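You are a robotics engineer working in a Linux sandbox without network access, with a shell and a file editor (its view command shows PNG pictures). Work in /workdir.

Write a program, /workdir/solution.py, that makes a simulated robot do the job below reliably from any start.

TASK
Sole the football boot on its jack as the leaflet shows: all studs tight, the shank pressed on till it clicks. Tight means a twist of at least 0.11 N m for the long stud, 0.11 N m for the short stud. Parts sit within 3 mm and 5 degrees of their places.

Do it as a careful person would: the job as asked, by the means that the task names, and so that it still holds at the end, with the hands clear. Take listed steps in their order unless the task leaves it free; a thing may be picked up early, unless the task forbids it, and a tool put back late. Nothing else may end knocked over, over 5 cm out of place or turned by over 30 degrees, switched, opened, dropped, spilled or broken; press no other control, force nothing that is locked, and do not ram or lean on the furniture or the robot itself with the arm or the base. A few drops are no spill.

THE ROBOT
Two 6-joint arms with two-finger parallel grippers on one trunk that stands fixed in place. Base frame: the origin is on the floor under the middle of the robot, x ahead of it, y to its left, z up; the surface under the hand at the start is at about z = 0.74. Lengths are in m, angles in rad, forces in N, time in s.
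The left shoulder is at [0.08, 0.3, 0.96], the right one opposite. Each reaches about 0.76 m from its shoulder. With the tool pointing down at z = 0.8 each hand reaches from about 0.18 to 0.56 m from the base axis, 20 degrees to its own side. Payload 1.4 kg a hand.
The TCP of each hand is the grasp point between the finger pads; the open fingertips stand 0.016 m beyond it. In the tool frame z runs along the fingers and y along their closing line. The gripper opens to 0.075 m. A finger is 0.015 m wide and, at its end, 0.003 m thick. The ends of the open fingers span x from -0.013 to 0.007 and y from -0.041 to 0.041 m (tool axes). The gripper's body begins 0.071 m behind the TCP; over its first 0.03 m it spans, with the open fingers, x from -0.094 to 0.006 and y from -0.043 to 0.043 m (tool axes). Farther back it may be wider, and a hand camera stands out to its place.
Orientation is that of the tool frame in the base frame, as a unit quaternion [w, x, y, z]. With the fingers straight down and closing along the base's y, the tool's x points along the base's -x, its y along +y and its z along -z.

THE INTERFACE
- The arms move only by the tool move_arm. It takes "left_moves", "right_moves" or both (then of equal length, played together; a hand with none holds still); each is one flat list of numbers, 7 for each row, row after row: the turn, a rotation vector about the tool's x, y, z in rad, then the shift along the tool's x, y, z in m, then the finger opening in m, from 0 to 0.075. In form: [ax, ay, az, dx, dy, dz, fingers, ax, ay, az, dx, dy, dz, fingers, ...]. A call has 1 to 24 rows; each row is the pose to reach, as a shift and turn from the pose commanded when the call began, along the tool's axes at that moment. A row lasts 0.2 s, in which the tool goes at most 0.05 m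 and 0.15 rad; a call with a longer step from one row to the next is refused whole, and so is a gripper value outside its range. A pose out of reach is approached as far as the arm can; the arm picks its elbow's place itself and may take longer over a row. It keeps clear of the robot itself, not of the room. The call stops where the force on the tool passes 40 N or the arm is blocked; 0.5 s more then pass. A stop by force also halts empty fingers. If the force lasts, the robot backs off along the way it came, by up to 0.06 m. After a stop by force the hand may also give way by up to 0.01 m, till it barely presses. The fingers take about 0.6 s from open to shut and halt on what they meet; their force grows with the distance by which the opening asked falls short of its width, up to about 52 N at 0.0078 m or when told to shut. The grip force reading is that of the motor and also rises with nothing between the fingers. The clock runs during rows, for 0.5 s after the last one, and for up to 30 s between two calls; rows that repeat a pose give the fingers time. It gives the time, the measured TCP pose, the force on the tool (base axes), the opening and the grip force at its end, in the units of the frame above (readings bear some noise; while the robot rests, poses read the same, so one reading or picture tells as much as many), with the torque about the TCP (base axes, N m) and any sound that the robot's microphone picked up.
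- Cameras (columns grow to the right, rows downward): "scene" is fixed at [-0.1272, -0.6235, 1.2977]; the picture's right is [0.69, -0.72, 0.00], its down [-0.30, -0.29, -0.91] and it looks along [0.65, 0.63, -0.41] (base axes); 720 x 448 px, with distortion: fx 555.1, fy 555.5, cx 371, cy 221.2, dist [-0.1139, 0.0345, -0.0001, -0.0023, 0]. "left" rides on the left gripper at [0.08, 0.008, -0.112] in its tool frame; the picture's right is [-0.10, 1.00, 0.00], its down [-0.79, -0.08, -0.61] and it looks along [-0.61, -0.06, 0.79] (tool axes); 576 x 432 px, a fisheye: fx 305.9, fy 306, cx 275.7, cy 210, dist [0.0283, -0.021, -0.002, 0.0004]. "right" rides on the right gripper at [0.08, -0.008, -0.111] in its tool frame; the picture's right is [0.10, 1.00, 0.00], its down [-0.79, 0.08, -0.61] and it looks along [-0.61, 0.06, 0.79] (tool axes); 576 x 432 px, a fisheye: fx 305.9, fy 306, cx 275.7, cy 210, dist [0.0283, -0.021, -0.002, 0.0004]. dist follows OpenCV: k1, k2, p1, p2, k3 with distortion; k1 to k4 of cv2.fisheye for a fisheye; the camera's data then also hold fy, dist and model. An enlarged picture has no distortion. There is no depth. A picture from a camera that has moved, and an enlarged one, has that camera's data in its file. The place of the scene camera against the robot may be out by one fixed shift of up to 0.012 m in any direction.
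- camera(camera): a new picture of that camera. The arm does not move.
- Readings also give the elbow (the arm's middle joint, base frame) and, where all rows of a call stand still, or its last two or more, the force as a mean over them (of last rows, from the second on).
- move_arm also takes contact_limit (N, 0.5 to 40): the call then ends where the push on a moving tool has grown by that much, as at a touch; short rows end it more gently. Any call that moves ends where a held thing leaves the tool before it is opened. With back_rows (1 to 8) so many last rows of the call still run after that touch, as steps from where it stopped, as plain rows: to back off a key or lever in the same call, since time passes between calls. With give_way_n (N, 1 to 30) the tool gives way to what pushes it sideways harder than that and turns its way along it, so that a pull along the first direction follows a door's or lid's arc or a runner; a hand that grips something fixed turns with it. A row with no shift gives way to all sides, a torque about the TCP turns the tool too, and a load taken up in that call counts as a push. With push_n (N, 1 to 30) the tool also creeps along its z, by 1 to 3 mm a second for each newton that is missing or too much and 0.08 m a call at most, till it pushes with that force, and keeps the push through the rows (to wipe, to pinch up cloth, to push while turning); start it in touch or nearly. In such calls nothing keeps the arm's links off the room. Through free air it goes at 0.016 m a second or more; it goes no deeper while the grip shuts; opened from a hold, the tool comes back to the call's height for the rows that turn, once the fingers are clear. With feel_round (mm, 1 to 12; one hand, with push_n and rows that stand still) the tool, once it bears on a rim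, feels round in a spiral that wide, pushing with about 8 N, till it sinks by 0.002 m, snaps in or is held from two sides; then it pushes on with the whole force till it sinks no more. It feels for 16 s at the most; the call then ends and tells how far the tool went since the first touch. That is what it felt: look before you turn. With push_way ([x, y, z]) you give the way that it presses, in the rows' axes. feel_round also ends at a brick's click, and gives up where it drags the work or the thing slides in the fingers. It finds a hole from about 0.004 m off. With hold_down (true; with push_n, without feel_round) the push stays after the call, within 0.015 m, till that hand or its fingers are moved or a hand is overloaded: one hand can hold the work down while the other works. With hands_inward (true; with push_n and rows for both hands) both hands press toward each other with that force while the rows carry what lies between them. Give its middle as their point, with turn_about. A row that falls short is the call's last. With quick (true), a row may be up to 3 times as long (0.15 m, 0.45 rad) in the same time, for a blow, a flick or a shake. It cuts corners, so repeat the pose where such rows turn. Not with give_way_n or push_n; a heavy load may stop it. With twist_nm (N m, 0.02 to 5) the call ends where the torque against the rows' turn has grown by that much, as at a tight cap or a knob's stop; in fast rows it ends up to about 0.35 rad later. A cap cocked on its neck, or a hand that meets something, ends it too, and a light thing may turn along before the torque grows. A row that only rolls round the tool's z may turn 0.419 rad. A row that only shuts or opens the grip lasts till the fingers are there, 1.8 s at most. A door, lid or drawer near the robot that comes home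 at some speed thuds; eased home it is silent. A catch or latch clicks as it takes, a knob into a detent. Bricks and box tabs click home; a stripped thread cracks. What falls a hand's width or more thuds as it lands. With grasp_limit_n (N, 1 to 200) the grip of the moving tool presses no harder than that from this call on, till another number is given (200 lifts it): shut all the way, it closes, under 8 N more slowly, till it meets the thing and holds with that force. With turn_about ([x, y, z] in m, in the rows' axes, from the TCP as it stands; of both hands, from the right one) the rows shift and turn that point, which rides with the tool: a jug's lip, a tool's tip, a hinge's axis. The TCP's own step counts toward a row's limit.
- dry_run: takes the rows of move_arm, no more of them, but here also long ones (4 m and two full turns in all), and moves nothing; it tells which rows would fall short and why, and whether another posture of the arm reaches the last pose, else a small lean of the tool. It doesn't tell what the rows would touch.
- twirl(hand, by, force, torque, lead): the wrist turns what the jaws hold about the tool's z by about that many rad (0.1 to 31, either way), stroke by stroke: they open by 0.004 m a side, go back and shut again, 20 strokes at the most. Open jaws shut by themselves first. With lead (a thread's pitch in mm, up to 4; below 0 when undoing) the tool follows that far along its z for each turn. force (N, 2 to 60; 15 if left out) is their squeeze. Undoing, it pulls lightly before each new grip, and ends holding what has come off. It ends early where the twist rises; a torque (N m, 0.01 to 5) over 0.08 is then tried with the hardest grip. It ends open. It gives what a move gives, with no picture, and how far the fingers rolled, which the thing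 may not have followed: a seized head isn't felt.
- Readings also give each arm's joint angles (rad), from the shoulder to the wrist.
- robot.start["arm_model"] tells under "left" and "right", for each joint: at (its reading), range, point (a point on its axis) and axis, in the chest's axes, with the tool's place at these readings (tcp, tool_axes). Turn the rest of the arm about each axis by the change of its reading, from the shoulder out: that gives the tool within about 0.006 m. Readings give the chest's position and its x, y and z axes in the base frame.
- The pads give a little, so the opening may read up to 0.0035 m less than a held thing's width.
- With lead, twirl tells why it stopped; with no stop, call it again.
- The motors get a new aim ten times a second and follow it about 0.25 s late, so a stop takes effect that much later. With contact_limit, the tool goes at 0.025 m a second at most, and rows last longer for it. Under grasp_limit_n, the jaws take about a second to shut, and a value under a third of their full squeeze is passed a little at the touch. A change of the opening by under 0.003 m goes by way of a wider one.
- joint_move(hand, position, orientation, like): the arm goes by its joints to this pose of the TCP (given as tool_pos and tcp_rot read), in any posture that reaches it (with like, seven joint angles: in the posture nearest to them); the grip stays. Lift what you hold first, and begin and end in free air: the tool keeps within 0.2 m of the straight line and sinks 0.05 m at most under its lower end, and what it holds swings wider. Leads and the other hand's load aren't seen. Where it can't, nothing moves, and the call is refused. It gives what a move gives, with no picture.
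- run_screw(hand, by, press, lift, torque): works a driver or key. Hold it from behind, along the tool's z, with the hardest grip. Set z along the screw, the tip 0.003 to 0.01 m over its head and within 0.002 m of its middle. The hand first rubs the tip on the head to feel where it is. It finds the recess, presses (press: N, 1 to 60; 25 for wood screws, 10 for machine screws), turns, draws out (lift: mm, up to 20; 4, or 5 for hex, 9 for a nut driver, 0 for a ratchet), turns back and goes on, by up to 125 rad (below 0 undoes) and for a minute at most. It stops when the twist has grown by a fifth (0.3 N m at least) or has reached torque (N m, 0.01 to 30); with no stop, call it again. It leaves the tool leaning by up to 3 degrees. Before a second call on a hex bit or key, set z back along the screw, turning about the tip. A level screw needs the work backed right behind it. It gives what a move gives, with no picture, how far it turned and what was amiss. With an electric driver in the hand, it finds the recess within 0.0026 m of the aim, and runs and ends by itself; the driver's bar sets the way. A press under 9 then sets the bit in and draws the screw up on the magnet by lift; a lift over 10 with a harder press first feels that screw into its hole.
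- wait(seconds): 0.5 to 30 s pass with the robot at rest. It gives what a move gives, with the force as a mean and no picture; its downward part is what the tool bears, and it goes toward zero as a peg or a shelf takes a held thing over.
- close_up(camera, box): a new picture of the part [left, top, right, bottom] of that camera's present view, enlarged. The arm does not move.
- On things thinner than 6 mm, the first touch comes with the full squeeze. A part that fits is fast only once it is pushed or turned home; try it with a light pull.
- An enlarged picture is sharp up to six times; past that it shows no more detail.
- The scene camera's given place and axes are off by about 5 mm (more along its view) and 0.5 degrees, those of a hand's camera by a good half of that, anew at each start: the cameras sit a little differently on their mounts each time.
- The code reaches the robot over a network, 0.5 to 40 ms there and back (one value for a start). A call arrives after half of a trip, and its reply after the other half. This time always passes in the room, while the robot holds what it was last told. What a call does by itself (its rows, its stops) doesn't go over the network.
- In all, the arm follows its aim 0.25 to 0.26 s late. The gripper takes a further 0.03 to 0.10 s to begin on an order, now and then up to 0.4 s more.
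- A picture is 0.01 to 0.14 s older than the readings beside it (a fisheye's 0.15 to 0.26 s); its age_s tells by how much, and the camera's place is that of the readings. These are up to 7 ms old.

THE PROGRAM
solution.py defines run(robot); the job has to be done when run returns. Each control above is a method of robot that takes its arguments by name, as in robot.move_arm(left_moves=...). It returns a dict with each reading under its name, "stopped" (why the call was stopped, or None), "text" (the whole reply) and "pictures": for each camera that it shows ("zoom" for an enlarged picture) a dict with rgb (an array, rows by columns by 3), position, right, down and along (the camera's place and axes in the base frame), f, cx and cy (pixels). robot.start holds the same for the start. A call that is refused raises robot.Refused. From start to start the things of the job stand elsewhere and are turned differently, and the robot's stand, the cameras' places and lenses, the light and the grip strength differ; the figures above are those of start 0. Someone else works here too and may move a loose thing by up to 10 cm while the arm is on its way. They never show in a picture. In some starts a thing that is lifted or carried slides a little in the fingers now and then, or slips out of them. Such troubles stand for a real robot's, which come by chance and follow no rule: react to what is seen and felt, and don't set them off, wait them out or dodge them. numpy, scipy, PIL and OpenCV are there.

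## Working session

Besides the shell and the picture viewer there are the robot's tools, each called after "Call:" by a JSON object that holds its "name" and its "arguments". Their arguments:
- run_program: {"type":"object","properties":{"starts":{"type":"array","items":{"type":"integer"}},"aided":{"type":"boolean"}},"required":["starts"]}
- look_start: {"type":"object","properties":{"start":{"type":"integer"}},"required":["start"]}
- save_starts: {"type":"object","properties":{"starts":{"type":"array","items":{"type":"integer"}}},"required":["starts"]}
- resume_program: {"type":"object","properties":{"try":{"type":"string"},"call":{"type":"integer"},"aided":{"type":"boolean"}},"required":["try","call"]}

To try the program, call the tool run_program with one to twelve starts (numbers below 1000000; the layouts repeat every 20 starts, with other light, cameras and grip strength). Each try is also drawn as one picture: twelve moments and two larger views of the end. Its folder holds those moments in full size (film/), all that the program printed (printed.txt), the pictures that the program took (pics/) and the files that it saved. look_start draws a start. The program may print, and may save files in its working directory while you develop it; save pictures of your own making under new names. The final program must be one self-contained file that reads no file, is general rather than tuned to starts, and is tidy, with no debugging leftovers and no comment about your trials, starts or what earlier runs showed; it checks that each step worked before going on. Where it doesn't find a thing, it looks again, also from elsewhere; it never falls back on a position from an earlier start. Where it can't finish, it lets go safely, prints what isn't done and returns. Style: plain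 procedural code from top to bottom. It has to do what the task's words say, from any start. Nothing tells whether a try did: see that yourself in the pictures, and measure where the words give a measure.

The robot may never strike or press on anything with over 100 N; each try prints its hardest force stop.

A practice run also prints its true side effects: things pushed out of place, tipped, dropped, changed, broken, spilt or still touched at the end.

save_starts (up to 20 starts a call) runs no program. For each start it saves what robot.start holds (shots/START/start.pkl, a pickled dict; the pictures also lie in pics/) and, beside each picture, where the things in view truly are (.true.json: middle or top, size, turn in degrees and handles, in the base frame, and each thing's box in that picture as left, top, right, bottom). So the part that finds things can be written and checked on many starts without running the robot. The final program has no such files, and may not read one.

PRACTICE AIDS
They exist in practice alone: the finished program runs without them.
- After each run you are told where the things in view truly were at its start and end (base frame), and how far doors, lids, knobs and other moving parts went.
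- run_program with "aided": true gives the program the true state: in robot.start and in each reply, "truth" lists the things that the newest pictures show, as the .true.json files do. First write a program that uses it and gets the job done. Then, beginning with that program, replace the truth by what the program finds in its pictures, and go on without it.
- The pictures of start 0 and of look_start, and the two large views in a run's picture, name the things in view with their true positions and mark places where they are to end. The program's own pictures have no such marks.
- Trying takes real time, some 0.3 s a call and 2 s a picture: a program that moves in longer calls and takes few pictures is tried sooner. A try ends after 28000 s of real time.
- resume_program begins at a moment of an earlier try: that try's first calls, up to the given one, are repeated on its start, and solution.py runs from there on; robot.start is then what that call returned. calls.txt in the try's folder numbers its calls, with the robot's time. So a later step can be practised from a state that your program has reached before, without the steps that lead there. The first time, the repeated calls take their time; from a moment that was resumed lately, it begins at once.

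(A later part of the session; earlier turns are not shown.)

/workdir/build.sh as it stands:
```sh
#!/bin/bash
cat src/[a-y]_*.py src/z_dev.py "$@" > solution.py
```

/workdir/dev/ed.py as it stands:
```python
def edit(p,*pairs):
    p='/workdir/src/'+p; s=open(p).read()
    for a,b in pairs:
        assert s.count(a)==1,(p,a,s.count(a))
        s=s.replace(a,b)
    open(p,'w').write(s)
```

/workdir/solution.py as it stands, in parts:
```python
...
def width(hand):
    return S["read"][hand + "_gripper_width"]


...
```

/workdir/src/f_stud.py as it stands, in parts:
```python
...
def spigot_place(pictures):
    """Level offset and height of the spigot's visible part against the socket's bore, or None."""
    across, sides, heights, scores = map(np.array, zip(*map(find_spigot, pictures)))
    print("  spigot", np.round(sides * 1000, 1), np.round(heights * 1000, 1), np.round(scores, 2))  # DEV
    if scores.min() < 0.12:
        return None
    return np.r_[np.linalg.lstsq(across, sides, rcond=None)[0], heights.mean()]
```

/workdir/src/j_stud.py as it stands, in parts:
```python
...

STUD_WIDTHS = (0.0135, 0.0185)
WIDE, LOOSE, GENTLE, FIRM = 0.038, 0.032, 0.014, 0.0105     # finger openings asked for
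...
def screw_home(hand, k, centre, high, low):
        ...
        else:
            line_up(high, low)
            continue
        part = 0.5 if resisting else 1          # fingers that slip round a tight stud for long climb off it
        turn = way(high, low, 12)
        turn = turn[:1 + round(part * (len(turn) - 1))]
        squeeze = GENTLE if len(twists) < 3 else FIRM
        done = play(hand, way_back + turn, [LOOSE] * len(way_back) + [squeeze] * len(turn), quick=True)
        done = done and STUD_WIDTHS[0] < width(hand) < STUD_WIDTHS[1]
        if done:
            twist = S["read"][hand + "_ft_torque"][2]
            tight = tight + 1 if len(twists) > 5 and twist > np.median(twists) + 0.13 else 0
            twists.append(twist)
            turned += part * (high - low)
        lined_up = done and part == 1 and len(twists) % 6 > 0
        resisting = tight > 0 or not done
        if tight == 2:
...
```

```bash
cd /workdir && cat runs/033_start41/printed.txt | cut -c1-250 | head -150
```

```text
fingers left [-0.6 -1.3 -2.6] 0.7333333333333333
fingers left [-0.4 -1.2 -3.1] 0.9166666666666666
fingers right [-0.4 -1.3 -0.4] 0.9166666666666666
== checkpoint seen call 13 t 11.8 real 28
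 locate plate_outline [456.  351.9 758.4] yaw 1.2 tilt [3.2 0.3] 0.54 1.0 0.0006769959534925568
   miss [  4.6   1.4 -51.1 -18.1  -3.5  -3.2]
   miss [  1.9   0.6 -13.5   1.1   4.5   4.1]
   miss [-0.2  0.7  0.1  0.5 -1.8  4.1]
  on closing [ 0.  -0.7  0.1] [ 0.03  0.2  -0.06] 0.057
== checkpoint plateheld call 24 t 25.4 real 53
 plate on boot [-10.4   5.5  38.3] [2.19 0.6  0.82] 0.93
   miss [ -6.5 -10.1 -29.7 -12.2  38.2 -13.1]
 plate on boot [ 7.1 -3.5  6.5] [-0.03 -0.29 -0.92] 0.93
   miss [ 2.8  7.2  2.7  6.2 -0.7 15.7]
 plate on boot [-0.7 -0.6  7.2] [-0.34  0.19 -0.08] 0.94
   miss [ 0.6 -0.7  1.7 -3.  -6.   1.6]
 plate on boot [0.4 0.1 1.1] [ 0.13 -0.26 -0.21] 0.92
 plate on boot [0.5 0.2 1. ] [-0.02 -0.23 -0.22] 0.96
== checkpoint donesoleplate call 36 t 41.4 real 86
 locate holder_outline [ 510.6 -201.1  752. ] yaw 89.0 tilt [ 0.9 -0.3] 0.75 1.0 0.0004629037138304842
 locate holder_outline [ 510.3 -198.1  753.2] yaw 89.0 tilt [0.6 0. ] 0.7 1.0 0.0005354515513690517
 locate holder_outline [ 510.1 -200.8  751.8] yaw 89.1 tilt [ 1.  -0.2] 0.77 1.0 0.0005790953642325272
 locate holder_outline [ 510.2 -204.7  751.8] yaw 88.9 tilt [1.1 0. ] 0.6 0.97 0.0008001362290829188
 locate holder_outline [ 509.3 -195.7  753.4] yaw 89.0 tilt [ 0.8 -0.1] 0.74 1.0 0.00038163150388579296
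 stock [('red', [0.533, -0.246]), ('silver', [0.534, -0.196]), ('silver', [0.535, -0.146]), ('silver', [0.483, -0.245]), ('red', [0.484, -0.195]), ('silver', [0.485, -0.145])]
 locate holder_outline [ 511.1 -187.7  746.9] yaw 92.9 tilt [ 2.6 -0.8] 0.73 0.95 0.0005168374999626259
 stock [('red', [0.539, -0.236]), ('silver', [0.536, -0.186]), ('silver', [0.534, -0.137]), ('silver', [0.489, -0.239]), ('red', [0.486, -0.189]), ('silver', [0.484, -0.139])]
   miss [  2.2  -7.2 -39.2  -9.   -3.4  -1.6]
   miss [ -2.1   2.8 -15.2  17.1   5.6  -1.3]
   miss [ 0.3 -0.4 -1.   3.8  0.3  0.3]
  on closing [-0.3 -0.4  1.8] [0.01 0.23 0.12] 0.0159
   miss [  8.8   0.5 -17.6   4.9 -30.5   1.7]
   miss [-2.8  0.6 -2.4 -1.  15.2  2.6]
   miss [ 0.7  1.5 -0.3 -0.8  4.1  1.9]
  bore left [-0.2 -0.6 -0. ] [-0.  0.  0.] 1.0
  spigot [0.4 0.4] [1.5 1. ] [0.29 0.23]
  stud [1.4 0.2 4.2] yaw 12.1 tilt [-0.8  0.1] place [ 0.3 -0.4  1.2] 0.0159
== checkpoint in0 call 73 t 98.2 real 191
  spigot [-0.2] [0.2] [0.24]
   end 42 [-1.2 -6.2  0.9 13.1  5.   0.8]
   end -68 [-0.  -2.9  2.3  4.7 31.1 -7.9]
   end 42 [ 1.1 -1.5  2.2  6.5 -6.8  0.8]
   end 42 [ -0.2  -0.9   2.6   3.5 -11.1  -5.5]
   end 42 [ 1.8 -0.2  1.2 -8.7 -9.5 -0.1]
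   end 42 [-0.   0.1  0.9 -0.6  4.8 -2. ]
 twists [0.08, 0.07, 0.06, 0.01, 0.03, 0.07, 0.07, 0.1, 0.04, 0.05, 0.08, 0.08, 0.05, 0.09, 0.09, 0.07, 0.03, 0.07, -0.03, 0.54, 0.54] turned 2255 range 42 -68 strokes 21
== checkpoint home0 call 112 t 213.8 real 456
 locate holder_outline [ 508.8 -192.6  752.7] yaw 88.1 tilt [ 0.9 -0.3] 0.82 1.0 0.0004452646243493157
 stock [('red', [0.532, -0.243]), ('silver', [0.534, -0.193]), ('silver', [0.535, -0.143]), ('silver', [0.482, -0.242]), ('silver', [0.485, -0.142])]
   miss [  3.3   0.5 -43.2  24.5  -3.6  -4.1]
   miss [ -0.7   4.4 -11.4 -14.6   2.2   2.8]
   miss [ -0.5  -0.5 -12.3   3.6   1.4  -2.3]
   miss [-0.7  0.  -0.7 -0.4  3.7  5. ]
  on closing [-0.1 -1.8  2. ] [-0.39 -0.07  0.05] 0.0156
   miss [ -0.2   2.1 -25.2   8.2 -15.2   5.2]
   miss [  0.3  -1.   -2.2  -1.8  -1.8 -10.2]
   miss [-0.9  0.3  3.1 -1.1  1.2 -2.5]
   miss [ 0.1  0.9 -1.1  2.3  2.5  0.6]
  bore right [-0.7  0.1 -0. ] [-0.  0.  0.] 1.0
  spigot [-1.4 -5. ] [2.5 1. ] [0.28 0.19]
  stud [4.4 5.  4.3] yaw 37.9 tilt [-1.1 -0.9] place [3.  4.3 1.8] 0.0158
   miss [ 2.7 -1.9 -8.3 -1.4 -1.8  8. ]
   miss [ 2.8 -2.6  0.8  3.4 -0.1  2.7]
   miss [ 0.9 -1.4 -2.6  2.7  5.1 -1.6]
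   miss [-0.2 -0.1 -0.5 -3.7 -3.1 -4.2]
  bore right [-0.6  0.2 -0. ] [-0.  0.  0.] 1.0
  spigot [-4.2 -1. ] [3.3 0.2] [0.  0.4]
  stud [1.4 0.6 1.1] yaw 38.3 tilt [-0.5 -0.3] place None 0.016
   miss [  1.9  -2.9 -32.4  11.3 -21.4  -9. ]
   miss [  1.    6.1 -15.8   5.3  11.9  14.5]
   miss [  0.3   0.  -11.5  -3.3  -0.7  -2.7]
   miss [-0.3 -0.5  0.1 -0.7  3.2 -2. ]
  on closing [0.3 0.1 1. ] [-0.13 -0.11 -0.03] 0.0159
   miss [  1.1   1.1 -22.3  -3.3 -20.4  10.5]
   miss [ -0.9  -6.   -5.7  -6.2  14.1 -14.2]
   miss [-0.1 -0.2  0.4  0.3  0.6  4.2]
  bore left [-1.1 -0.  -0. ] [-0.  0.  0.] 0.94
  spigot [0.1 0.5] [0.2 0.5] [0.21 0.17]
  stud [-0.8 -0.2  4.8] yaw 11.3 tilt [-0.2  0.1] place [ 0.5 -0.   0.4] 0.0159
== checkpoint in1 call 183 t 311.0 real 643
  spigot [-0.5] [0.] [0.25]
   end 42 [ 1.6  1.   3.3 20.1 -8.3 10.2]
   end -68 [-0.1  2.6  2.8  6.5 27.2  1.9]
   end 42 [ 1.  -0.2  1.6  2.1 -8.4 -2.9]
   end 42 [ 0.9 -0.2  1.2  9.  -1.4 -2.4]
   end 42 [-1.5 -0.1  0.1 -5.3 -2.4 -1.5]
   end 42 [ 0.8 -0.6  0.5 -2.2 -4.7  0.4]
 twists [0.09, 0.12, 0.08, 0.07, 0.09, 0.1, 0.08, 0.09, 0.06, 0.05, 0.05, 0.07, 0.05, 0.07, 0.08, 0.07, 0.04, 0.1, 0.15, 0.58, 0.56] turned 2255 range 42 -68 strokes 21
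== checkpoint home1 call 222 t 426.4 real 862
== checkpoint donelongstuds call 222 t 426.4 real 862
 locate holder_outline [ 507.  -185.2  746.9] yaw 90.9 tilt [ 2.7 -0.9] 0.78 0.98 0.0005082051939821614
 stock [('silver', [0.532, -0.185]), ('silver', [0.531, -0.135]), ('silver', [0.483, -0.236]), ('silver', [0.481, -0.136])]
   miss [  5.4  -3.9 -38.5  -9.9 -11.7  19.8]
   miss [  1.1   4.1 -17.   13.8  10.5 -16.4]
   miss [ -0.5  -0.7 -11.   -1.4  -2.3   1.1]
   miss [ 1.3 -0.8  1.9 -4.  -0.4  7. ]
   miss [-0.5  1.  -2.7  3.1  2.3 -8.5]
   miss [-0.5 -1.3  0.7 -2.7 -1.3  1.7]
  on closing [-0.   0.1  1.4] [-0.07  0.03 -0.5 ] 0.0159
   miss [ -3.3   2.6 -21.5 -12.9   7.   -2.3]
   miss [ 0.2  1.1  4.5  3.6 -9.9  5.2]
   miss [-0.4 -0.1 -0.6 -0.2 -0.7 -2.3]
  bore left [ 0.1  0.5 -0. ] [-0.  0.  0.] 1.0
  spigot [0.  0.2] [0.  0.5] [0.4  0.35]
  stud [2.2 0.2 3.6] yaw -0.4 tilt [-0.3 -0.1] place [ 0.2 -0.   0.2] 0.0159
== checkpoint in2 call 253 t 471.6 real 947
  spigot [-0.1] [0.] [0.25]
   end 18 [ 0.1 -7.6 -4.9  5.4  6.6  1.8]
   end -68 [ -2.2  -2.4 -11.5   6.6  57.4  -4.3]
   end 18 [-2.1  0.1 -4.4  5.3 15.  -2. ]
   end -68 [-2.2 -0.5 -3.6 -1.6 16.3 -5.3]
   end 18 [-0.1  0.3  2.7  0.3 -8.4  0.9]
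   end 18 [ 0.4  0.  -1.8  0.9 -0.3 -0.1]
   end 18 [-1.5  1.2 -0.8  0.7  9.5  2.4]
   end 18 [ 1.9 -1.5  0.6 -3.6 -5.5 -2.4]
   end 18 [ 0.2  0.7 -0.3 -0.9  0.2 -1. ]
 twists [0.07, 0.04, 0.07, 0.03, 0.09, 0.09, 0.07, 0.08, 0.05, -0.01, 0.1, -0.01, 0.1, 0.07, 0.04, 0.11, 0.04, 0.07, 0.08, 0.1, 0.06, 0.06, 0.03, 0.07, 0.39, 0.7] turned 2193 range 18 -68 strokes 27
== checkpoint home2 call 303 t 599.6 real 1227
 locate holder_outline [ 506.8 -190.9  752.9] yaw 86.4 tilt [ 0.9 -0.3] 0.89 1.0 0.0004756795077578779
 stock [('silver', [0.532, -0.192]), ('silver', [0.535, -0.143]), ('silver', [0.479, -0.239])]
   miss [  0.4   1.5 -44.1  22.1   1.5  -2.8]
   miss [  0.5   0.1 -12.   -2.3   4.   -1.3]
   miss [-0.6 -0.9  0.1  4.5 -1.3 -1.5]
  on closing [-0.1 -0.2  0.2] [-0.12  0.3   0.13] 0.0157
   miss [ -2.2   5.3 -25.1   7.   -1.2   8.1]
   miss [  0.8  -1.5   4.8   2.9 -12.4 -11.3]
   miss [ 0.4  0.4 -0.1  6.2 -3.6  1.4]
  bore right [ 0.   0.1 -0. ] [-0.  0. -0.] 1.0
  spigot [-0.1 -0.1] [0.  0.5] [0.38 0.27]
  stud [1.4 2.3 3.1] yaw 63.1 tilt [-0.2 -0.5] place [-0.   0.2  0.2] 0.0157
== checkpoint in3 call 329 t 635.7 real 1309
  spigot [-0.1] [0.] [0.43]
   end 78 [  4.3  -7.6  -9.1 -14.9  24.3   7. ]
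   end -2 [  2.   -0.5  -6.3  13.6 -16.   -0.7]
   end 78 [ 2.  -0.3  0.2  4.2 -2.5  1.1]
   end 78 [ 1.8 -1.1 -0.2  0.2 -2.5 -2.2]
   end 78 [ 0.2 -0.7  0.4 -0.2 -3.  -0.7]
   end 78 [-0.   0.2 -0.3 -3.7  4.   3.1]
   end 78 [-0.1 -0.4 -0.8 -3.7  6.1 -2.2]
 twists [0.05, 0.06, 0.07, 0.1, 0.06, 0.06, 0.07, 0.02, 0.05, 0.07, 0.09, 0.07, 0.08, 0.04, 0.05, 0.11, 0.08, 0.08, 0.05, 0.08, 0.08, 0.09, 0.06, 0.05, 0.06, 0.03, 0.67, 0.54] turned 2200 range 78 -2 strokes 28
== checkpoint home3 call 377 t 762.7 real 1563
 locate holder_outline [ 504.1 -192.9  753.3] yaw 85.9 tilt [ 0.8 -0.2] 0.89 1.0 0.0004735176712825418
 stock [('silver', [0.533, -0.145]), ('silver', [0.476, -0.241])]
   miss [  0.4   1.8 -46.   15.   11.    4.9]
   miss [  0.8   3.  -11.8  -6.6   3.7   5. ]
   miss [ 0.5 -1.1 -0.6  0.7  0.4 -2.8]
  on closing [-0.5 -0.6  0.8] [-0.16  0.04 -0.14] 0.0158
   miss [ -4.    5.1 -25.8   2.8   0.6  -4.9]
   miss [  1.1   0.3   6.7   8.7 -15.1   4.3]
   miss [-0.1  0.7 -0.1  1.5  0.5 -5.2]
```

```bash
cd /workdir/dev && cat > /tmp/e.py <<'EOF'
from ed import edit
edit('f_stud.py',("if scores.min() < 0.12:","if scores.min() < 0.07:"))
edit('j_stud.py',("STUD_WIDTHS = (0.0135, 0.0185)","STUD_WIDTHS = (0.015, 0.0185)"),
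 ("done = done and STUD_WIDTHS[0] < width(hand) < STUD_WIDTHS[1]","done = done and 0.0135 < width(hand) < STUD_WIDTHS[1]"))
EOF
PYTHONPATH=. python /tmp/e.py && cd .. && ./build.sh && python -c "import ast;ast.parse(open('solution.py').read())"
```

```text
(no output)
```

Call:
{"name": "run_program", "arguments": {"starts": [48,52,63,66]}}

```text
start 48: the program ran to its end; ended at 1173 s after 551 calls; force stops 0; side effects: none; picture: runs/034_start48/film.png
truly, at the start (base frame, m): sole plate middle [0.659, 0.344, 0.761], turned -14.0 degrees; long stud middle [0.449, -0.215, 0.76], turned -113.0 degrees; long stud middle [0.475, -0.28, 0.76], turned -113.0 degrees; short stud middle [0.468, -0.169, 0.758], turned -113.0 degrees; short stud middle [0.429, -0.261, 0.758], turned -113.0 degrees; short stud middle [0.514, -0.188, 0.758], turned -113.0 degrees; short stud middle [0.495, -0.234, 0.758], turned -113.0 degrees; shank middle [0.605, -0.177, 0.744], turned -88.0 degrees; stud holder middle [0.472, -0.225, 0.747], turned -113.0 degrees; football boot middle [0.538, 0.087, 0.833], turned -90.0 degrees; plate rest middle [0.656, 0.347, 0.747], turned -14.0 degrees; leaflet middle [0.763, -0.297, 0.873], turned -96.0 degrees
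truly, at the end (base frame, m): sole plate middle [0.537, 0.086, 0.909], turned -90.0 degrees; long stud middle [0.56, 0.185, 0.915], turned -81.0 degrees; long stud middle [0.521, 0.185, 0.915], turned -48.0 degrees; short stud middle [0.566, 0.053, 0.913], turned -99.0 degrees; short stud middle [0.509, -0.003, 0.913], turned -78.0 degrees; short stud middle [0.557, -0.003, 0.913], turned -117.0 degrees; short stud middle [0.511, 0.053, 0.913], turned -119.0 degrees; shank middle [0.545, 0.116, 0.913], turned -90.0 degrees; stud holder middle [0.465, -0.221, 0.747], turned -115.0 degrees; football boot middle [0.537, 0.086, 0.833], turned -90.0 degrees; plate rest middle [0.656, 0.347, 0.747], turned -14.0 degrees; leaflet middle [0.763, -0.297, 0.873], turned -96.0 degrees
lt [-0.3 -0.1] place [0.2 0.1 0.8] 0.0161
== checkpoint in5 call 460 t 980.2 real 1927
  spigot [-0.1] [0.] [0.31]
   end 89 [ 5.1 -5.3 -2.2  7.8 -5.1  7.4]
   end -21 [-1.4  2.7 -0.8 11.6 24.   3.5]
   end 89 [ 1.1  0.2  0.6  5.7 -1.4  5.7]
   end 89 [ 3.1 -1.1 -0.1 -3.6 -3.2  1.8]
   end 89 [ 1.7 -0.7 -0.1 -0.4 -1.1 -4.7]
   end 89 [-0.8 -0.1 -0.2 -2.1 -0.6 -0.3]
 twists [0.1, 0.09, 0.07, 0.05, 0.01, 0.09, 0.05, 0.06, 0.09, 0.06, 0.05, 0.07, 0.1, 0.1, 0.07, 0.09, 0.1, 0.07, 0.14, 0.39, 0.24] turned 2255 range 89 -21 strokes 21
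== checkpoint home5 call 499 t 1095.4 real 2139
== checkpoint doneshortstuds call 499 t 1095.4 real 2139
 locate shank_outline [ 614.  -169.8  759.1] yaw 92.7 tilt [-2.   0.2] 0.68 1.0 0.0012774588829457252
 shank right [ 614.  -169.8  759.1] yaw 92.7 tilt [-2.   0.2] [(-90, 0, 30), (-90, 0, 35), (-90, 0, 42), (0, -40, 35)]
   miss [ -3.   -4.7 -33.2   9.6 -34.7   3.1]
   miss [ -5.1  -1.9  -4.8 -11.2  25.    5.8]
   miss [-0.2 -0.4 -5.9 -4.3  0.1 -5. ]
   miss [  0.7   1.5   1.5  -1.  -12.6  -0.4]
   miss [ 0.1  0.8  0.2 -0.5 -2.6 -6.2]
  down [ 0.1  1.7  1.8  6.5 -2.4 -2. ]
  on closing [-1.7  0.9 -0. ] [ 0.16  0.47 -0.1 ] 0.0686
== checkpoint shankright call 515 t 1117.3 real 2170
 spot [380. 120. 748.] yaw -75.0 tilt [0. 0.] 0.8595595042891986
 locate shank_outline [384.4 105.4 743.5] yaw 104.4 tilt [ 0.7 -1.1] 0.93 1.0 0.0023144476359665384
 shank left [384.4 105.4 743.5] yaw 104.4 tilt [ 0.7 -1.1] [(-90, 0, 30), (180, 10, 30), (180, 10, 35), (180, 10, 42)]
   miss [  4.2  -2.3 -27.8 -19.9  18.9  -3.5]
   miss [-2.4  1.5 -5.1 -0.7  9.8 -0.2]
   miss [ 0.1 -0.  -0.4  2.5  1.2  5.7]
  down [ 0.3 -0.4  0.8  2.5  1.2  5.7]
  on closing [ 0.4 -0.6  0.1] [-0.33  0.08  0.09] 0.0687
== checkpoint shankleft call 535 t 1150.8 real 2210
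  shank [ 2.3 -2.9 38.3] yaw -0.3 tilt [ 0.1 -0.1] 0.93 in hand [-0.1  0.4  1.3] [0.46 0.04 0.29]
   miss [  2.3   2.4 -28.1  -2.1   1.7   4.7]
  shank [0.7 0.2 9.7] yaw -0.3 tilt [0.2 0.5] 0.93 in hand [-0.2  0.4  1.3] [0.61 0.   0.2 ]
   miss [ -0.2   0.8   0.5  -3.3 -10.2   4.8]
== checkpoint pegs call 540 t 1157.0 real 2222
l t=1161.2 err [-0.9 -0.6  5.5] lag [ -1   0  23 -26   4   1] F [3.2, -1.9, 3.5] T [0.12, 0.28, 0.06] w 0.0687 58.1 heard: snap
  pressed 2 True
  pegs [np.float64(1.0), np.float64(1.0), np.float64(0.0), np.float64(0.0), np.float64(0.0)]
== checkpoint doneshank call 549 t 1167.0 real 2244
The plate lies on the boot, all studs are tight, and the shank has clicked on.
real time 2249

start 52: the program ran to its end; ended at 513 s after 274 calls; force stops 3, the hardest at 48 N; side effects: none; picture: runs/034_start52/film.png
truly, at the start (base frame, m): sole plate middle [0.645, 0.351, 0.761], turned -23.0 degrees; long stud middle [0.345, -0.089, 0.76], turned -98.0 degrees; long stud middle [0.388, -0.145, 0.76], turned -98.0 degrees; short stud middle [0.352, -0.04, 0.758], turned -98.0 degrees; short stud middle [0.339, -0.139, 0.758], turned -98.0 degrees; short stud middle [0.401, -0.046, 0.758], turned -98.0 degrees; short stud middle [0.395, -0.096, 0.758], turned -98.0 degrees; shank middle [0.567, -0.17, 0.744], turned -83.0 degrees; football boot middle [0.538, 0.087, 0.833], turned -90.0 degrees; stud holder middle [0.37, -0.093, 0.747], turned -98.0 degrees; plate rest middle [0.643, 0.355, 0.747], turned -23.0 degrees; leaflet middle [0.764, -0.298, 0.873], turned -90.0 degrees
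truly, at the end (base frame, m): sole plate middle [0.537, 0.086, 0.909], turned -90.0 degrees; long stud middle [0.52, 0.185, 0.915], turned -68.0 degrees; long stud middle [0.56, 0.185, 0.915], turned -65.0 degrees; short stud middle [0.348, -0.034, 0.758], turned -98.0 degrees; short stud middle [0.335, -0.133, 0.758], turned -97.0 degrees; short stud middle [0.398, -0.041, 0.758], turned -98.0 degrees; short stud middle [0.566, 0.053, 0.918], turned -95.0 degrees; shank middle [0.567, -0.17, 0.744], turned -83.0 degrees; football boot middle [0.537, 0.087, 0.833], turned -91.0 degrees; stud holder middle [0.367, -0.087, 0.747], turned -98.0 degrees; plate rest middle [0.643, 0.355, 0.747], turned -23.0 degrees; leaflet middle [0.764, -0.298, 0.873], turned -90.0 degrees
0.1] 0.0156
== checkpoint in2 call 241 t 460.0 real 914
  spigot [-5.9] [4.] [0.2]
   miss [ -2.6   0.7   6.8  -7.2 -58.3  21.7]
   miss [  1.6  -3.9 -21.1   9.2  83.1 -13.2]
   miss [ 2.3  2.  -8.5 -7.6 14.  -4.5]
   miss [-2.2  0.  -2.4 11.   4.8 -2.9]
   miss [-0.5  0.8 -0.6 -4.4 -2.  -0.7]
  bore left [-0.5 -0.3 -0. ] [ 0.  0. -0.] 0.97
  spigot [ 0.  -0.1] [0.  0.2] [0.32 0.28]
  stud [ 1.7 -0.2  4.5] yaw -2.1 tilt [-0.5  0.3] place [-0.1  0.   0.1] 0.0156
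== checkpoint in2 call 262 t 492.1 real 995
  spigot [-5.7] [4.] [0.2]
Not done: short studs, shank (a stud does not take its thread).
l t=498.9 err [ 173.7 -177.2  107.9] lag [  -66  -954  1950 -1211   610   924] F [-2.3, -1.4, -5.3] T [0.0, -0.17, 0.01] w 0.0156 57.8 stops so far: 1, the hardest at 40 N stopped in row 6 (left hand): the force on the tool passed its limit at 40 N (the readings are from after the stop); the commanded pose is now the measured one
l t=500.7 err [ 194.  -187.2  145.5] lag [ -39 -829 1712 -805  644  739] F [-3.3, -0.2, -5.8] T [-0.07, -0.16, 0.09] w 0.0159 58.5 stops so far: 2, the hardest at 48 N stopped in row 7 (left hand): the force on the tool passed its limit at 48 N (the readings are from after the stop); the commanded pose is now the measured one
l t=502.4 err [ 192.7 -189.1  147.6] lag [ -46 -737 1519 -603  578  654] F [-3.7, 0.3, -5.3] T [-0.12, -0.27, 0.03] w 0.0155 58.0 stops so far: 3, the hardest at 48 N stopped in row 6 (left hand): the force on the tool passed its limit at 48 N (the readings are from after the stop); the commanded pose is now the measured one
l t=503.8 err [-0.1 -0.2  9.9] lag [  1   8  30 -41   7   8] F [3.0, -2.0, 1.2] T [0.0, 0.12, 0.0] w 0.0155 58.1 stops so far: 3, the hardest at 48 N
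l t=505.1 err [-0.3 -1.2 18.3] lag [  2  22  33 -44  15   3] F [4.1, -0.4, 2.0] T [0.02, 0.21, 0.01] w 0.0154 58.0 stops so far: 3, the hardest at 48 N
l t=506.3 err [ 0.1 -0.5  9.9] lag [  4  11  18 -22  16   4] F [-1.7, 0.9, -2.3] T [-0.09, -0.08, 0.05] w 0.0154 57.9 stops so far: 3, the hardest at 48 N
l t=507.4 err [-3.2  1.2  6.6] lag [  4  12  18 -43  16   3] F [0.3, 0.0, 0.5] T [-0.03, 0.0, 0.01] w 0.0354 0.0 stops so far: 3, the hardest at 48 N
l t=511.2 err [0.5 1.  7.3] lag [  2 -13  44 -44   3  22] F [0.4, -0.5, 0.8] T [0.01, -0.03, -0.01] w 0.0354 0.1 stops so far: 3, the hardest at 48 N
r t=513.4 err [2.2 1.4 1.1] lag [-4 -9 12 -5  4  2] F [0.5, 0.5, 0.7] T [0.0, 0.01, 0.01] w 0.0751 0.0 stops so far: 3, the hardest at 48 N
real time 1032

start 63: the program ran to its end; ended at 695 s after 321 calls; force stops 0; side effects: none; picture: runs/034_start63/film.png
truly, at the start (base frame, m): sole plate middle [0.421, 0.362, 0.761], turned -30.0 degrees; long stud middle [0.397, -0.163, 0.76], turned -87.0 degrees; long stud middle [0.45, -0.21, 0.76], turned -87.0 degrees; short stud middle [0.395, -0.113, 0.758], turned -87.0 degrees; short stud middle [0.4, -0.213, 0.758], turned -87.0 degrees; short stud middle [0.445, -0.11, 0.758], turned -87.0 degrees; short stud middle [0.447, -0.16, 0.758], turned -87.0 degrees; shank middle [0.525, -0.128, 0.744], turned -51.0 degrees; plate rest middle [0.42, 0.366, 0.747], turned -30.0 degrees; stud holder middle [0.422, -0.161, 0.747], turned -87.0 degrees; football boot middle [0.538, 0.087, 0.833], turned -90.0 degrees; leaflet middle [0.808, -0.155, 0.873], turned -92.0 degrees
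truly, at the end (base frame, m): sole plate middle [0.538, 0.086, 0.909], turned -90.0 degrees; long stud middle [0.56, 0.185, 0.915], turned -55.0 degrees; long stud middle [0.52, 0.185, 0.915], turned -63.0 degrees; short stud middle [0.567, 0.053, 0.913], turned -78.0 degrees; short stud middle [0.397, -0.207, 0.758], turned -88.0 degrees; short stud middle [0.443, -0.105, 0.758], turned -88.0 degrees; short stud middle [0.445, -0.155, 0.758], turned -88.0 degrees; shank middle [0.525, -0.128, 0.744], turned -51.0 degrees; plate rest middle [0.42, 0.366, 0.747], turned -30.0 degrees; stud holder middle [0.42, -0.156, 0.747], turned -88.0 degrees; football boot middle [0.538, 0.086, 0.833], turned -90.0 degrees
eld thing left the tool; the commanded pose is now the measured one
   end 20 [ 0.9 -0.5  1.7  5.9 -5.3  8.4]
   end 20 [ 0.1  1.3 -0.1  0.5 -6.   1.7]
l t=606.2 err [ 0.2 -4.1  3.3] lag [ -52  114 -214  232 -233 -328] F [6.0, -2.5, 1.1] T [0.11, -0.02, -0.29] w 0.0159 29.7 stopped in row 9 (left hand): the held thing left the tool; the commanded pose is now the measured one
   end 20 [  2.1   1.1  -6.8   2.8   6.3 -26.7]
   end -72 [  0.9   0.8  -6.    8.3  -4.  -16.8]
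   end 20 [-0.   0.6 -0.3  3.3 -4.7 -1.9]
   end 20 [-1.1 -0.6 -0.1 -2.4 -0.6  3.4]
   end 20 [-0.7  0.4 -0.6 -1.6  3.2 -2.3]
l t=630.7 err [ 3.8 -7.5 13.2] lag [ -17   78 -117  142  -52 -142] F [7.6, -2.0, 2.1] T [-0.01, 0.05, -0.03] w 0.0109 0.8 stopped in row 9 (left hand): the held thing left the tool; the commanded pose is now the measured one
   end 20 [  1.4  -1.8   2.6 -14.7   1.6  16.5]
   end 20 [ 0.  -1.2  1.8 -5.5 -4.   1.8]
l t=642.5 err [-1.3 -6.   7.2] lag [ -27   85 -142  140  -84 -151] F [6.6, -1.1, 1.8] T [0.05, 0.04, -0.23] w 0.0161 31.7 stopped in row 9 (left hand): the held thing left the tool; the commanded pose is now the measured one
   end 20 [-2.2  1.9 -0.9 18.4 16.2 -2.8]
l t=648.7 err [ 9.5 -4.5  8.6] lag [ -6   0   8  42 -28 -18] F [3.8, -2.2, 0.8] T [0.02, 0.04, -0.07] w 0.0089 0.1 stopped in row 5 (left hand): the held thing left the tool; the commanded pose is now the measured one
   end 20 [  2.6   1.    2.3   2.  -21.4  14.3]
   end -72 [-1.1  1.6  2.7 -4.   0.4 22.6]
   end 20 [ 0.1 -0.1  1.4 -6.  -4.8  4.2]
   end 20 [ 0.3 -0.2  0.5  0.7 -0.2 -1.6]
l t=667.5 err [-0.8 -5.6  5.9] lag [ -80   92 -161  183 -354 -457] F [6.7, -1.7, 3.6] T [0.11, 0.12, -0.27] w 0.0165 30.6 stopped in row 9 (left hand): the held thing left the tool; the commanded pose is now the measured one
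   end 20 [ -2.4   2.7  -4.3  11.5  24.6 -22.1]
   end -72 [ -0.2  -0.   -0.9   9.    8.8 -19.2]
   end 20 [ 0.6 -0.4 -0.9  3.9 -0.3 -3.2]
   end 20 [-1.3 -0.2  0.2 -5.   0.8 -3.8]
l t=685.6 err [ 5.6 -8.9  9.7] lag [ -94   93 -169  226 -418 -512] F [7.3, -2.0, 1.7] T [0.05, 0.13, -0.02] w 0.0124 4.7 stopped in row 8 (left hand): the held thing left the tool; the commanded pose is now the measured one
 twists [0.08, 0.06, 0.06, 0.03, 0.04, 0.1, 0.08, 0.06, 0.06, 0.08, 0.07, 0.09, 0.07, 0.06, 0.02, 0.11, 0.1, 0.1, 0.09, 0.1, 0.04, 0.09, 0.13, 0.23, 0.21, 0.31, 0.14, 0.15, 0.17, 0.06] turned 2438 range 20 -72 strokes 42
Not done: short studs, shank (a stud does not get tight).
real time 1306

start 66: the program ran to its end; ended at 192 s after 137 calls; force stops 4, the hardest at 49 N; side effects: none; picture: runs/034_start66/film.png
truly, at the start (base frame, m): sole plate middle [0.586, 0.422, 0.761], turned -8.0 degrees; long stud middle [0.451, -0.153, 0.76], turned -118.0 degrees; long stud middle [0.472, -0.221, 0.76], turned -118.0 degrees; short stud middle [0.474, -0.109, 0.758], turned -118.0 degrees; short stud middle [0.428, -0.197, 0.758], turned -118.0 degrees; short stud middle [0.519, -0.132, 0.758], turned -118.0 degrees; short stud middle [0.496, -0.176, 0.758], turned -118.0 degrees; shank middle [0.601, -0.221, 0.744], turned -83.0 degrees; stud holder middle [0.473, -0.165, 0.747], turned -118.0 degrees; football boot middle [0.538, 0.087, 0.833], turned -90.0 degrees; plate rest middle [0.583, 0.426, 0.747], turned -8.0 degrees; leaflet middle [0.812, -0.175, 0.873], turned -86.0 degrees
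truly, at the end (base frame, m): sole plate middle [0.539, 0.086, 0.909], turned -90.0 degrees; long stud middle [0.559, 0.185, 0.92], turned -56.0 degrees; long stud middle [0.471, -0.218, 0.76], turned -118.0 degrees; short stud middle [0.473, -0.107, 0.758], turned -118.0 degrees; short stud middle [0.426, -0.195, 0.758], turned -118.0 degrees; short stud middle [0.517, -0.13, 0.758], turned -118.0 degrees; short stud middle [0.494, -0.174, 0.758], turned -118.0 degrees; shank middle [0.601, -0.221, 0.744], turned -83.0 degrees; football boot middle [0.538, 0.086, 0.833], turned -90.0 degrees; stud holder middle [0.472, -0.163, 0.747], turned -118.0 degrees; plate rest middle [0.583, 0.426, 0.747], turned -8.0 degrees
8.1 stops so far: 2, the hardest at 46 N
   miss [-1.   0.2  5.7 -2.6 -9.   0.9]
l t=167.4 err [  2.7  -0.2 -21.7] lag [  6 -52   9   6  16   4] F [9.5, -3.3, -6.6] T [-0.01, 0.04, -0.03] w 0.0155 57.6 stops so far: 2, the hardest at 46 N
   miss [ -1.    0.1   5.6  -1.3 -10.5   3.4]
l t=170.3 err [  3.2  -0.3 -27. ] lag [  8 -58  -3  23  20   4] F [9.9, -1.3, -9.8] T [0.01, 0.08, -0.02] w 0.0155 58.5 stops so far: 2, the hardest at 46 N
   miss [-0.8  0.2  5.6  1.2 -3.6  1.3]
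l t=173.1 err [  4.4  -0.5 -31.9] lag [  9 -74   8  16  24   0] F [12.5, -3.0, -8.1] T [-0.02, 0.05, 0.0] w 0.0155 58.1 stops so far: 2, the hardest at 46 N
   miss [ -1.    0.2   5.5   3.3 -13.9  -3.4]
l t=175.9 err [  5.   -0.8 -37. ] lag [  9 -87  10  16  22  -6] F [13.4, -1.8, -9.7] T [-0.04, 0.02, -0.05] w 0.0155 58.0 stops so far: 2, the hardest at 46 N
   miss [-0.8  0.3  5.4 -1.6 -8.2 -4.7]
   miss [-0.8  0.2  5.5 -1.6 -8.1 -4.7]
l t=178.9 err [  5.5  -0.9 -42.1] lag [  9 -95   3  28  22  -4] F [15.1, -3.2, -12.2] T [0.04, 0.0, -0.05] w 0.0155 58.6 stops so far: 2, the hardest at 46 N
   miss [-0.7  0.2  5.4 -1.8 -4.   1.5]
l t=181.7 err [  6.3  -1.1 -47. ] lag [  10 -107    6   29   24   -5] F [16.4, -2.2, -12.1] T [-0.02, 0.0, 0.0] w 0.0155 58.1 stops so far: 2, the hardest at 46 N
   miss [ -0.7   0.3   5.2  -0.2 -10.1  -0.4]
l t=184.6 err [  6.5  -1.7 -51.8] lag [  11 -113   -3   42   29   -4] F [17.2, -3.0, -14.5] T [0.0, -0.01, -0.01] w 0.0155 58.5 stops so far: 2, the hardest at 46 N
   miss [-0.6  0.2  5.2  2.7 -5.1  3. ]
l t=185.9 err [  9.   -2.3 -59.6] lag [  15 -136    8   42   40  -13] F [3.3, 1.5, -3.1] T [-0.02, 0.02, 0.04] w 0.0155 58.3 stops so far: 3, the hardest at 46 N stopped in row 4 (left hand): the force on the tool passed its limit at 44 N (the readings are from after the stop); the commanded pose is now the measured one
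Not done: long studs, short studs, shank (a stud does not go into its socket).
l t=187.6 err [203.6 -68.3 163.3] lag [ -46 -599 1363 -553 -167 -165] F [-2.0, 0.1, 2.1] T [-0.01, 0.08, -0.05] w 0.0001 43.8 stops so far: 4, the hardest at 49 N stopped in row 6 (left hand): the force on the tool passed its limit at 49 N (the readings are from after the stop); the commanded pose is now the measured one
The left hand could not be parked: a part has slipped out of the left hand
r t=192.0 err [-2.1  1.   2.3] lag [ -2  17  -8   1  -3 -14] F [0.0, -0.1, -0.7] T [0.0, 0.01, -0.01] w 0.075 0.1 stops so far: 4, the hardest at 49 N
real time 480
```

```bash
cd /workdir && sed -n '1,400p' runs/034_start66/printed.txt | cut -c1-230 | head -90
```

```text
fingers left [-1.5 -1.4  0.5] 0.9166666666666666
fingers right [1.2 3.4 2.9] 0.9666666666666667
== checkpoint seen call 13 t 10.1 real 27
 locate plate_outline [582.9 428.6 759. ] yaw -5.7 tilt [ 0.8 -0.6] 0.86 0.96 0.0005771892487921775
   miss [  3.   -5.6 -45.6 -23.2  -0.1  -6.7]
   miss [  0.7   0.1 -12.1   1.3   5.5   7.7]
   miss [-0.3  1.4 -0.2 -1.6 -0.7  3.3]
  on closing [ 0.6 -1.1  0.7] [0.13 0.08 0.21] 0.0571
== checkpoint plateheld call 24 t 24.8 real 52
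 plate on boot [-10.1  10.5  44. ] [2.48 0.84 0.85] 0.92
   miss [-10.5  -9.7 -35.6 -16.3  43.1 -13.6]
 plate on boot [ 5.  -1.7  8.6] [-0.52 -0.45 -0.54] 0.93
   miss [ 1.1  5.   0.8  8.5 -8.9  8.9]
 plate on boot [ 0.3 -0.7  7.1] [ 0.19 -0.04 -0.27] 0.93
   miss [0.6 0.3 1.9 0.8 3.2 4.8]
 plate on boot [ 0.6 -0.1  0.5] [ 0.62 -0.3  -0.27] 0.93
 plate on boot [ 0.7 -0.1  0.2] [ 0.05 -0.22 -0.26] 0.97
== checkpoint donesoleplate call 36 t 41.0 real 85
 locate holder_rim [ 473.5 -161.2  753.6] yaw 59.6 tilt [ 0.1 -2.3] 0.82 1.0 0.000628505688917054
 stock {0: 'red', 1: 'silver', 2: 'silver', 3: 'silver', 4: 'red', 5: 'silver'}
 locate holder_rim [ 475.9 -165.4  755.3] yaw 64.3 tilt [ 0.7 -0.2] 0.78 1.0 0.00044498592852866065
 stock {0: 'red', 1: 'silver', 2: 'silver', 3: 'silver', 4: 'red', 5: 'silver'}
   miss [ -5.7  -3.3 -45.3  -5.7   9.5  -5.3]
   miss [  5.1   3.1 -10.2  -2.6  -3.8   7.7]
   miss [  0.2   0.7 -13.    2.3  -0.5   3.7]
   miss [ 0.7 -0.9  2.  -8.6 -2.5 -1.5]
   miss [ 0.   1.  -1.6  0.7  0.  -3.3]
   miss [ 0.3 -0.1 -0.5  0.6  1.7  0.4]
  on closing [ 0.  -0.1  0.1] [-0.03  0.06 -0.05] 0.0157
   miss [  5.2  -0.5 -20.2   6.3 -24.   -5.5]
   miss [-3.9 -2.5 -2.5 -1.2 -2.8  4.5]
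   miss [-0.5 -0.1 -1.   1.3  4.4  0.1]
  bore left [ 0.3 -0.2  0. ] [-0.  0. -0.] 1.0
  spigot [ 0.2 -0.4] [0. 0.] [0.4  0.37]
  stud [ 1.2 -0.1  4.1] yaw 12.1 tilt [-1.3  0.2] place [-0.5 -0.3  0. ] 0.0157
== checkpoint in0 call 71 t 97.2 real 191
  spigot [2.5] [0.5] [0.22]
   miss [  -3.3   -0.5    6.8   32.8 -121.3    2.5]
   miss [-1.8  0.1  7.  -8.9 -3.9  3.7]
   miss [-2.  -0.1  7.  -2.5 -6.6  0.2]
   miss [-1.9 -0.   6.9  1.2 -4.4 -1. ]
   miss [ -1.9  -0.    6.8   4.3 -12.5  -4.9]
   miss [-1.8 -0.   6.8  3.5 -8.6  0.7]
   miss [-1.7 -0.   6.6  6.  -8.4  0.3]
l t=129.0 err [ 10.8  -4.2 -68.4] lag [  20 -154    5   59   62  -17] F [2.1, 0.7, -2.2] T [-0.02, 0.07, 0.02] w 0.0155 58.1 stops so far: 1, the hardest at 44 N stopped in row 4 (left hand): the force on the tool passed its limit
   miss [-1.6 -0.1  6.6 10.1 -5.   1.9]
l t=131.9 err [ 1.6  0.1 -6.3] lag [  3 -17   5   1   5  -6] F [5.8, -0.3, -2.6] T [-0.07, -0.03, -0.04] w 0.0155 58.3 stops so far: 1, the hardest at 44 N
   miss [-1.6 -0.   6.6  6.  -7.8 -4.6]
l t=134.7 err [  2.6   0.4 -12.5] lag [  8 -30   5   6  16  -8] F [7.1, -0.6, -3.8] T [-0.06, 0.02, 0.0] w 0.0155 58.0 stops so far: 1, the hardest at 44 N
   miss [ -1.6  -0.    6.5   6.6 -12.6  -0.2]
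l t=137.6 err [  3.9   0.3 -18.6] lag [  9 -44   5  13  16 -13] F [9.5, -0.8, -5.0] T [-0.08, 0.0, -0.04] w 0.0155 58.2 stops so far: 1, the hardest at 44 N
   miss [-1.5  0.1  6.5  0.5 -6.  -4.3]
l t=140.4 err [  5.3  -0.1 -24.8] lag [ 10 -59   5  22  17 -14] F [10.9, -1.5, -7.4] T [-0.08, 0.03, -0.07] w 0.0155 57.5 stops so far: 1, the hardest at 44 N
   miss [-1.6  0.1  6.5  0.1 -9.9 -0.7]
l t=143.2 err [  6.6  -0.1 -30.9] lag [ 11 -73   6  28  20 -13] F [13.4, -1.7, -8.8] T [-0.09, 0.03, -0.03] w 0.0155 58.1 stops so far: 1, the hardest at 44 N
   miss [-1.3  0.1  6.3 -0.1 -8.   1.3]
l t=146.2 err [  7.6  -0.  -36.4] lag [ 13 -86   6  33  24 -12] F [12.2, -0.4, -12.1] T [-0.13, -0.06, -0.04] w 0.0155 58.1 stops so far: 1, the hardest at 44 N
   miss [ -1.4   0.1   6.2   0.8 -10.8   1.2]
l t=149.0 err [  8.1  -0.3 -42.2] lag [ 15 -92  -7  51  28 -17] F [14.1, -0.2, -14.0] T [-0.04, 0.05, -0.03] w 0.0155 58.4 stops so far: 1, the hardest at 44 N
   miss [-1.2  0.1  6.2  3.9 -2.6 -2.9]
   miss [-1.2  0.1  6.2  3.9 -2.2 -2.9]
l t=152.0 err [  9.6  -0.4 -47.7] lag [  12 -113    8   42   15  -21] F [16.9, -3.0, -13.6] T [0.0, 0.03, 0.06] w 0.0155 57.7 stops so far: 1, the hardest at 44 N
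   miss [ -1.3   0.3   5.9 -10.  -13.2  -7.8]
l t=154.8 err [ 10.1  -0.9 -52.9] lag [  10 -122    1   54   14  -13] F [17.8, -2.4, -15.8] T [0.03, -0.01, 0.02] w 0.0155 57.8 stops so far: 1, the hardest at 44 N
   miss [-1.1  0.2  5.9 -6.8 -4.7  7.1]
l t=156.0 err [ 13.4  -1.5 -61.6] lag [  13 -148   10   62   16  -26] F [2.1, -0.3, -2.6] T [-0.02, 0.09, 0.01] w 0.0155 58.0 stops so far: 2, the hardest at 46 N stopped in row 3 (left hand): the force on the tool passed its limi
   miss [ -0.8   0.1   5.8   9.3   2.  -11. ]
l t=158.9 err [ 1.   0.2 -5.6] lag [  4 -19  14 -10   9  -1] F [5.6, -1.7, -1.7] T [-0.09, 0.01, 0.01] w 0.0155 58.1 stops so far: 2, the hardest at 46 N
   miss [ -1.1   0.1   5.7   2.5 -13.4   0.6]
l t=161.7 err [  1.2  -0.  -10.9] lag [  4 -26   6   0  10   0] F [7.2, -0.3, -3.0] T [-0.07, 0.06, -0.03] w 0.0155 58.0 stops so far: 2, the hardest at 46 N
   miss [-1.   0.1  5.7 -1.2 -9.   1.6]
l t=164.6 err [  2.2  -0.2 -16.3] lag [  5 -41  10   1  11   1] F [8.3, -1.3, -4.6] T [-0.05, 0.02, -0.02] w 0.0155 58.1 stops so far: 2, the hardest at 46 N
   miss [-1.   0.2  5.7 -2.6 -9.   0.9]
l t=167.4 err [  2.7  -0.2 -21.7] lag [  6 -52   9   6  16   4] F [9.5, -3.3, -6.6] T [-0.01, 0.04, -0.03] w 0.0155 57.6 stops so far: 2, the hardest at 46 N
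   miss [ -1.    0.1   5.6  -1.3 -10.5   3.4]
l t=170.3 err [  3.2  -0.3 -27. ] lag [  8 -58  -3  23  20   4] F [9.9, -1.3, -9.8] T [0.01, 0.08, -0.02] w 0.0155 58.5 stops so far: 2, the hardest at 46 N
   miss [-0.8  0.2  5.6  1.2 -3.6  1.3]
l t=173.1 err [  4.4  -0.5 -31.9] lag [  9 -74   8  16  24   0] F [12.5, -3.0, -8.1] T [-0.02, 0.05, 0.0] w 0.0155 58.1 stops so far: 2, the hardest at 46 N
   miss [ -1.    0.2   5.5   3.3 -13.9  -3.4]
l t=175.9 err [  5.   -0.8 -37. ] lag [  9 -87  10  16  22  -6] F [13.4, -1.8, -9.7] T [-0.04, 0.02, -0.05] w 0.0155 58.0 stops so far: 2, the hardest at 46 N
   miss [-0.8  0.3  5.4 -1.6 -8.2 -4.7]
   miss [-0.8  0.2  5.5 -1.6 -8.1 -4.7]
l t=178.9 err [  5.5  -0.9 -42.1] lag [  9 -95   3  28  22  -4] F [15.1, -3.2, -12.2] T [0.04, 0.0, -0.05] w 0.0155 58.6 stops so far: 2, the hardest at 46 N
   miss [-0.7  0.2  5.4 -1.8 -4.   1.5]
l t=181.7 err [  6.3  -1.1 -47. ] lag [  10 -107    6   29   24   -5] F [16.4, -2.2, -12.1] T [-0.02, 0.0, 0.0] w 0.0155 58.1 stops so far: 2, the hardest at 46 N
   miss [ -0.7   0.3   5.2  -0.2 -10.1  -0.4]
l t=184.6 err [  6.5  -1.7 -51.8] lag [  11 -113   -3   42   29   -4] F [17.2, -3.0, -14.5] T [0.0, -0.01, -0.01] w 0.0155 58.5 stops so far: 2, the hardest at 46 N
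   miss [-0.6  0.2  5.2  2.7 -5.1  3. ]
l t=185.9 err [  9.   -2.3 -59.6] lag [  15 -136    8   42   40  -13] F [3.3, 1.5, -3.1] T [-0.02, 0.02, 0.04] w 0.0155 58.3 stops so far: 3, the hardest at 46 N stopped in row 4 (left hand): the force on the tool passed its limit
Not done: long studs, short studs, shank (a stud does not go into its socket).
```

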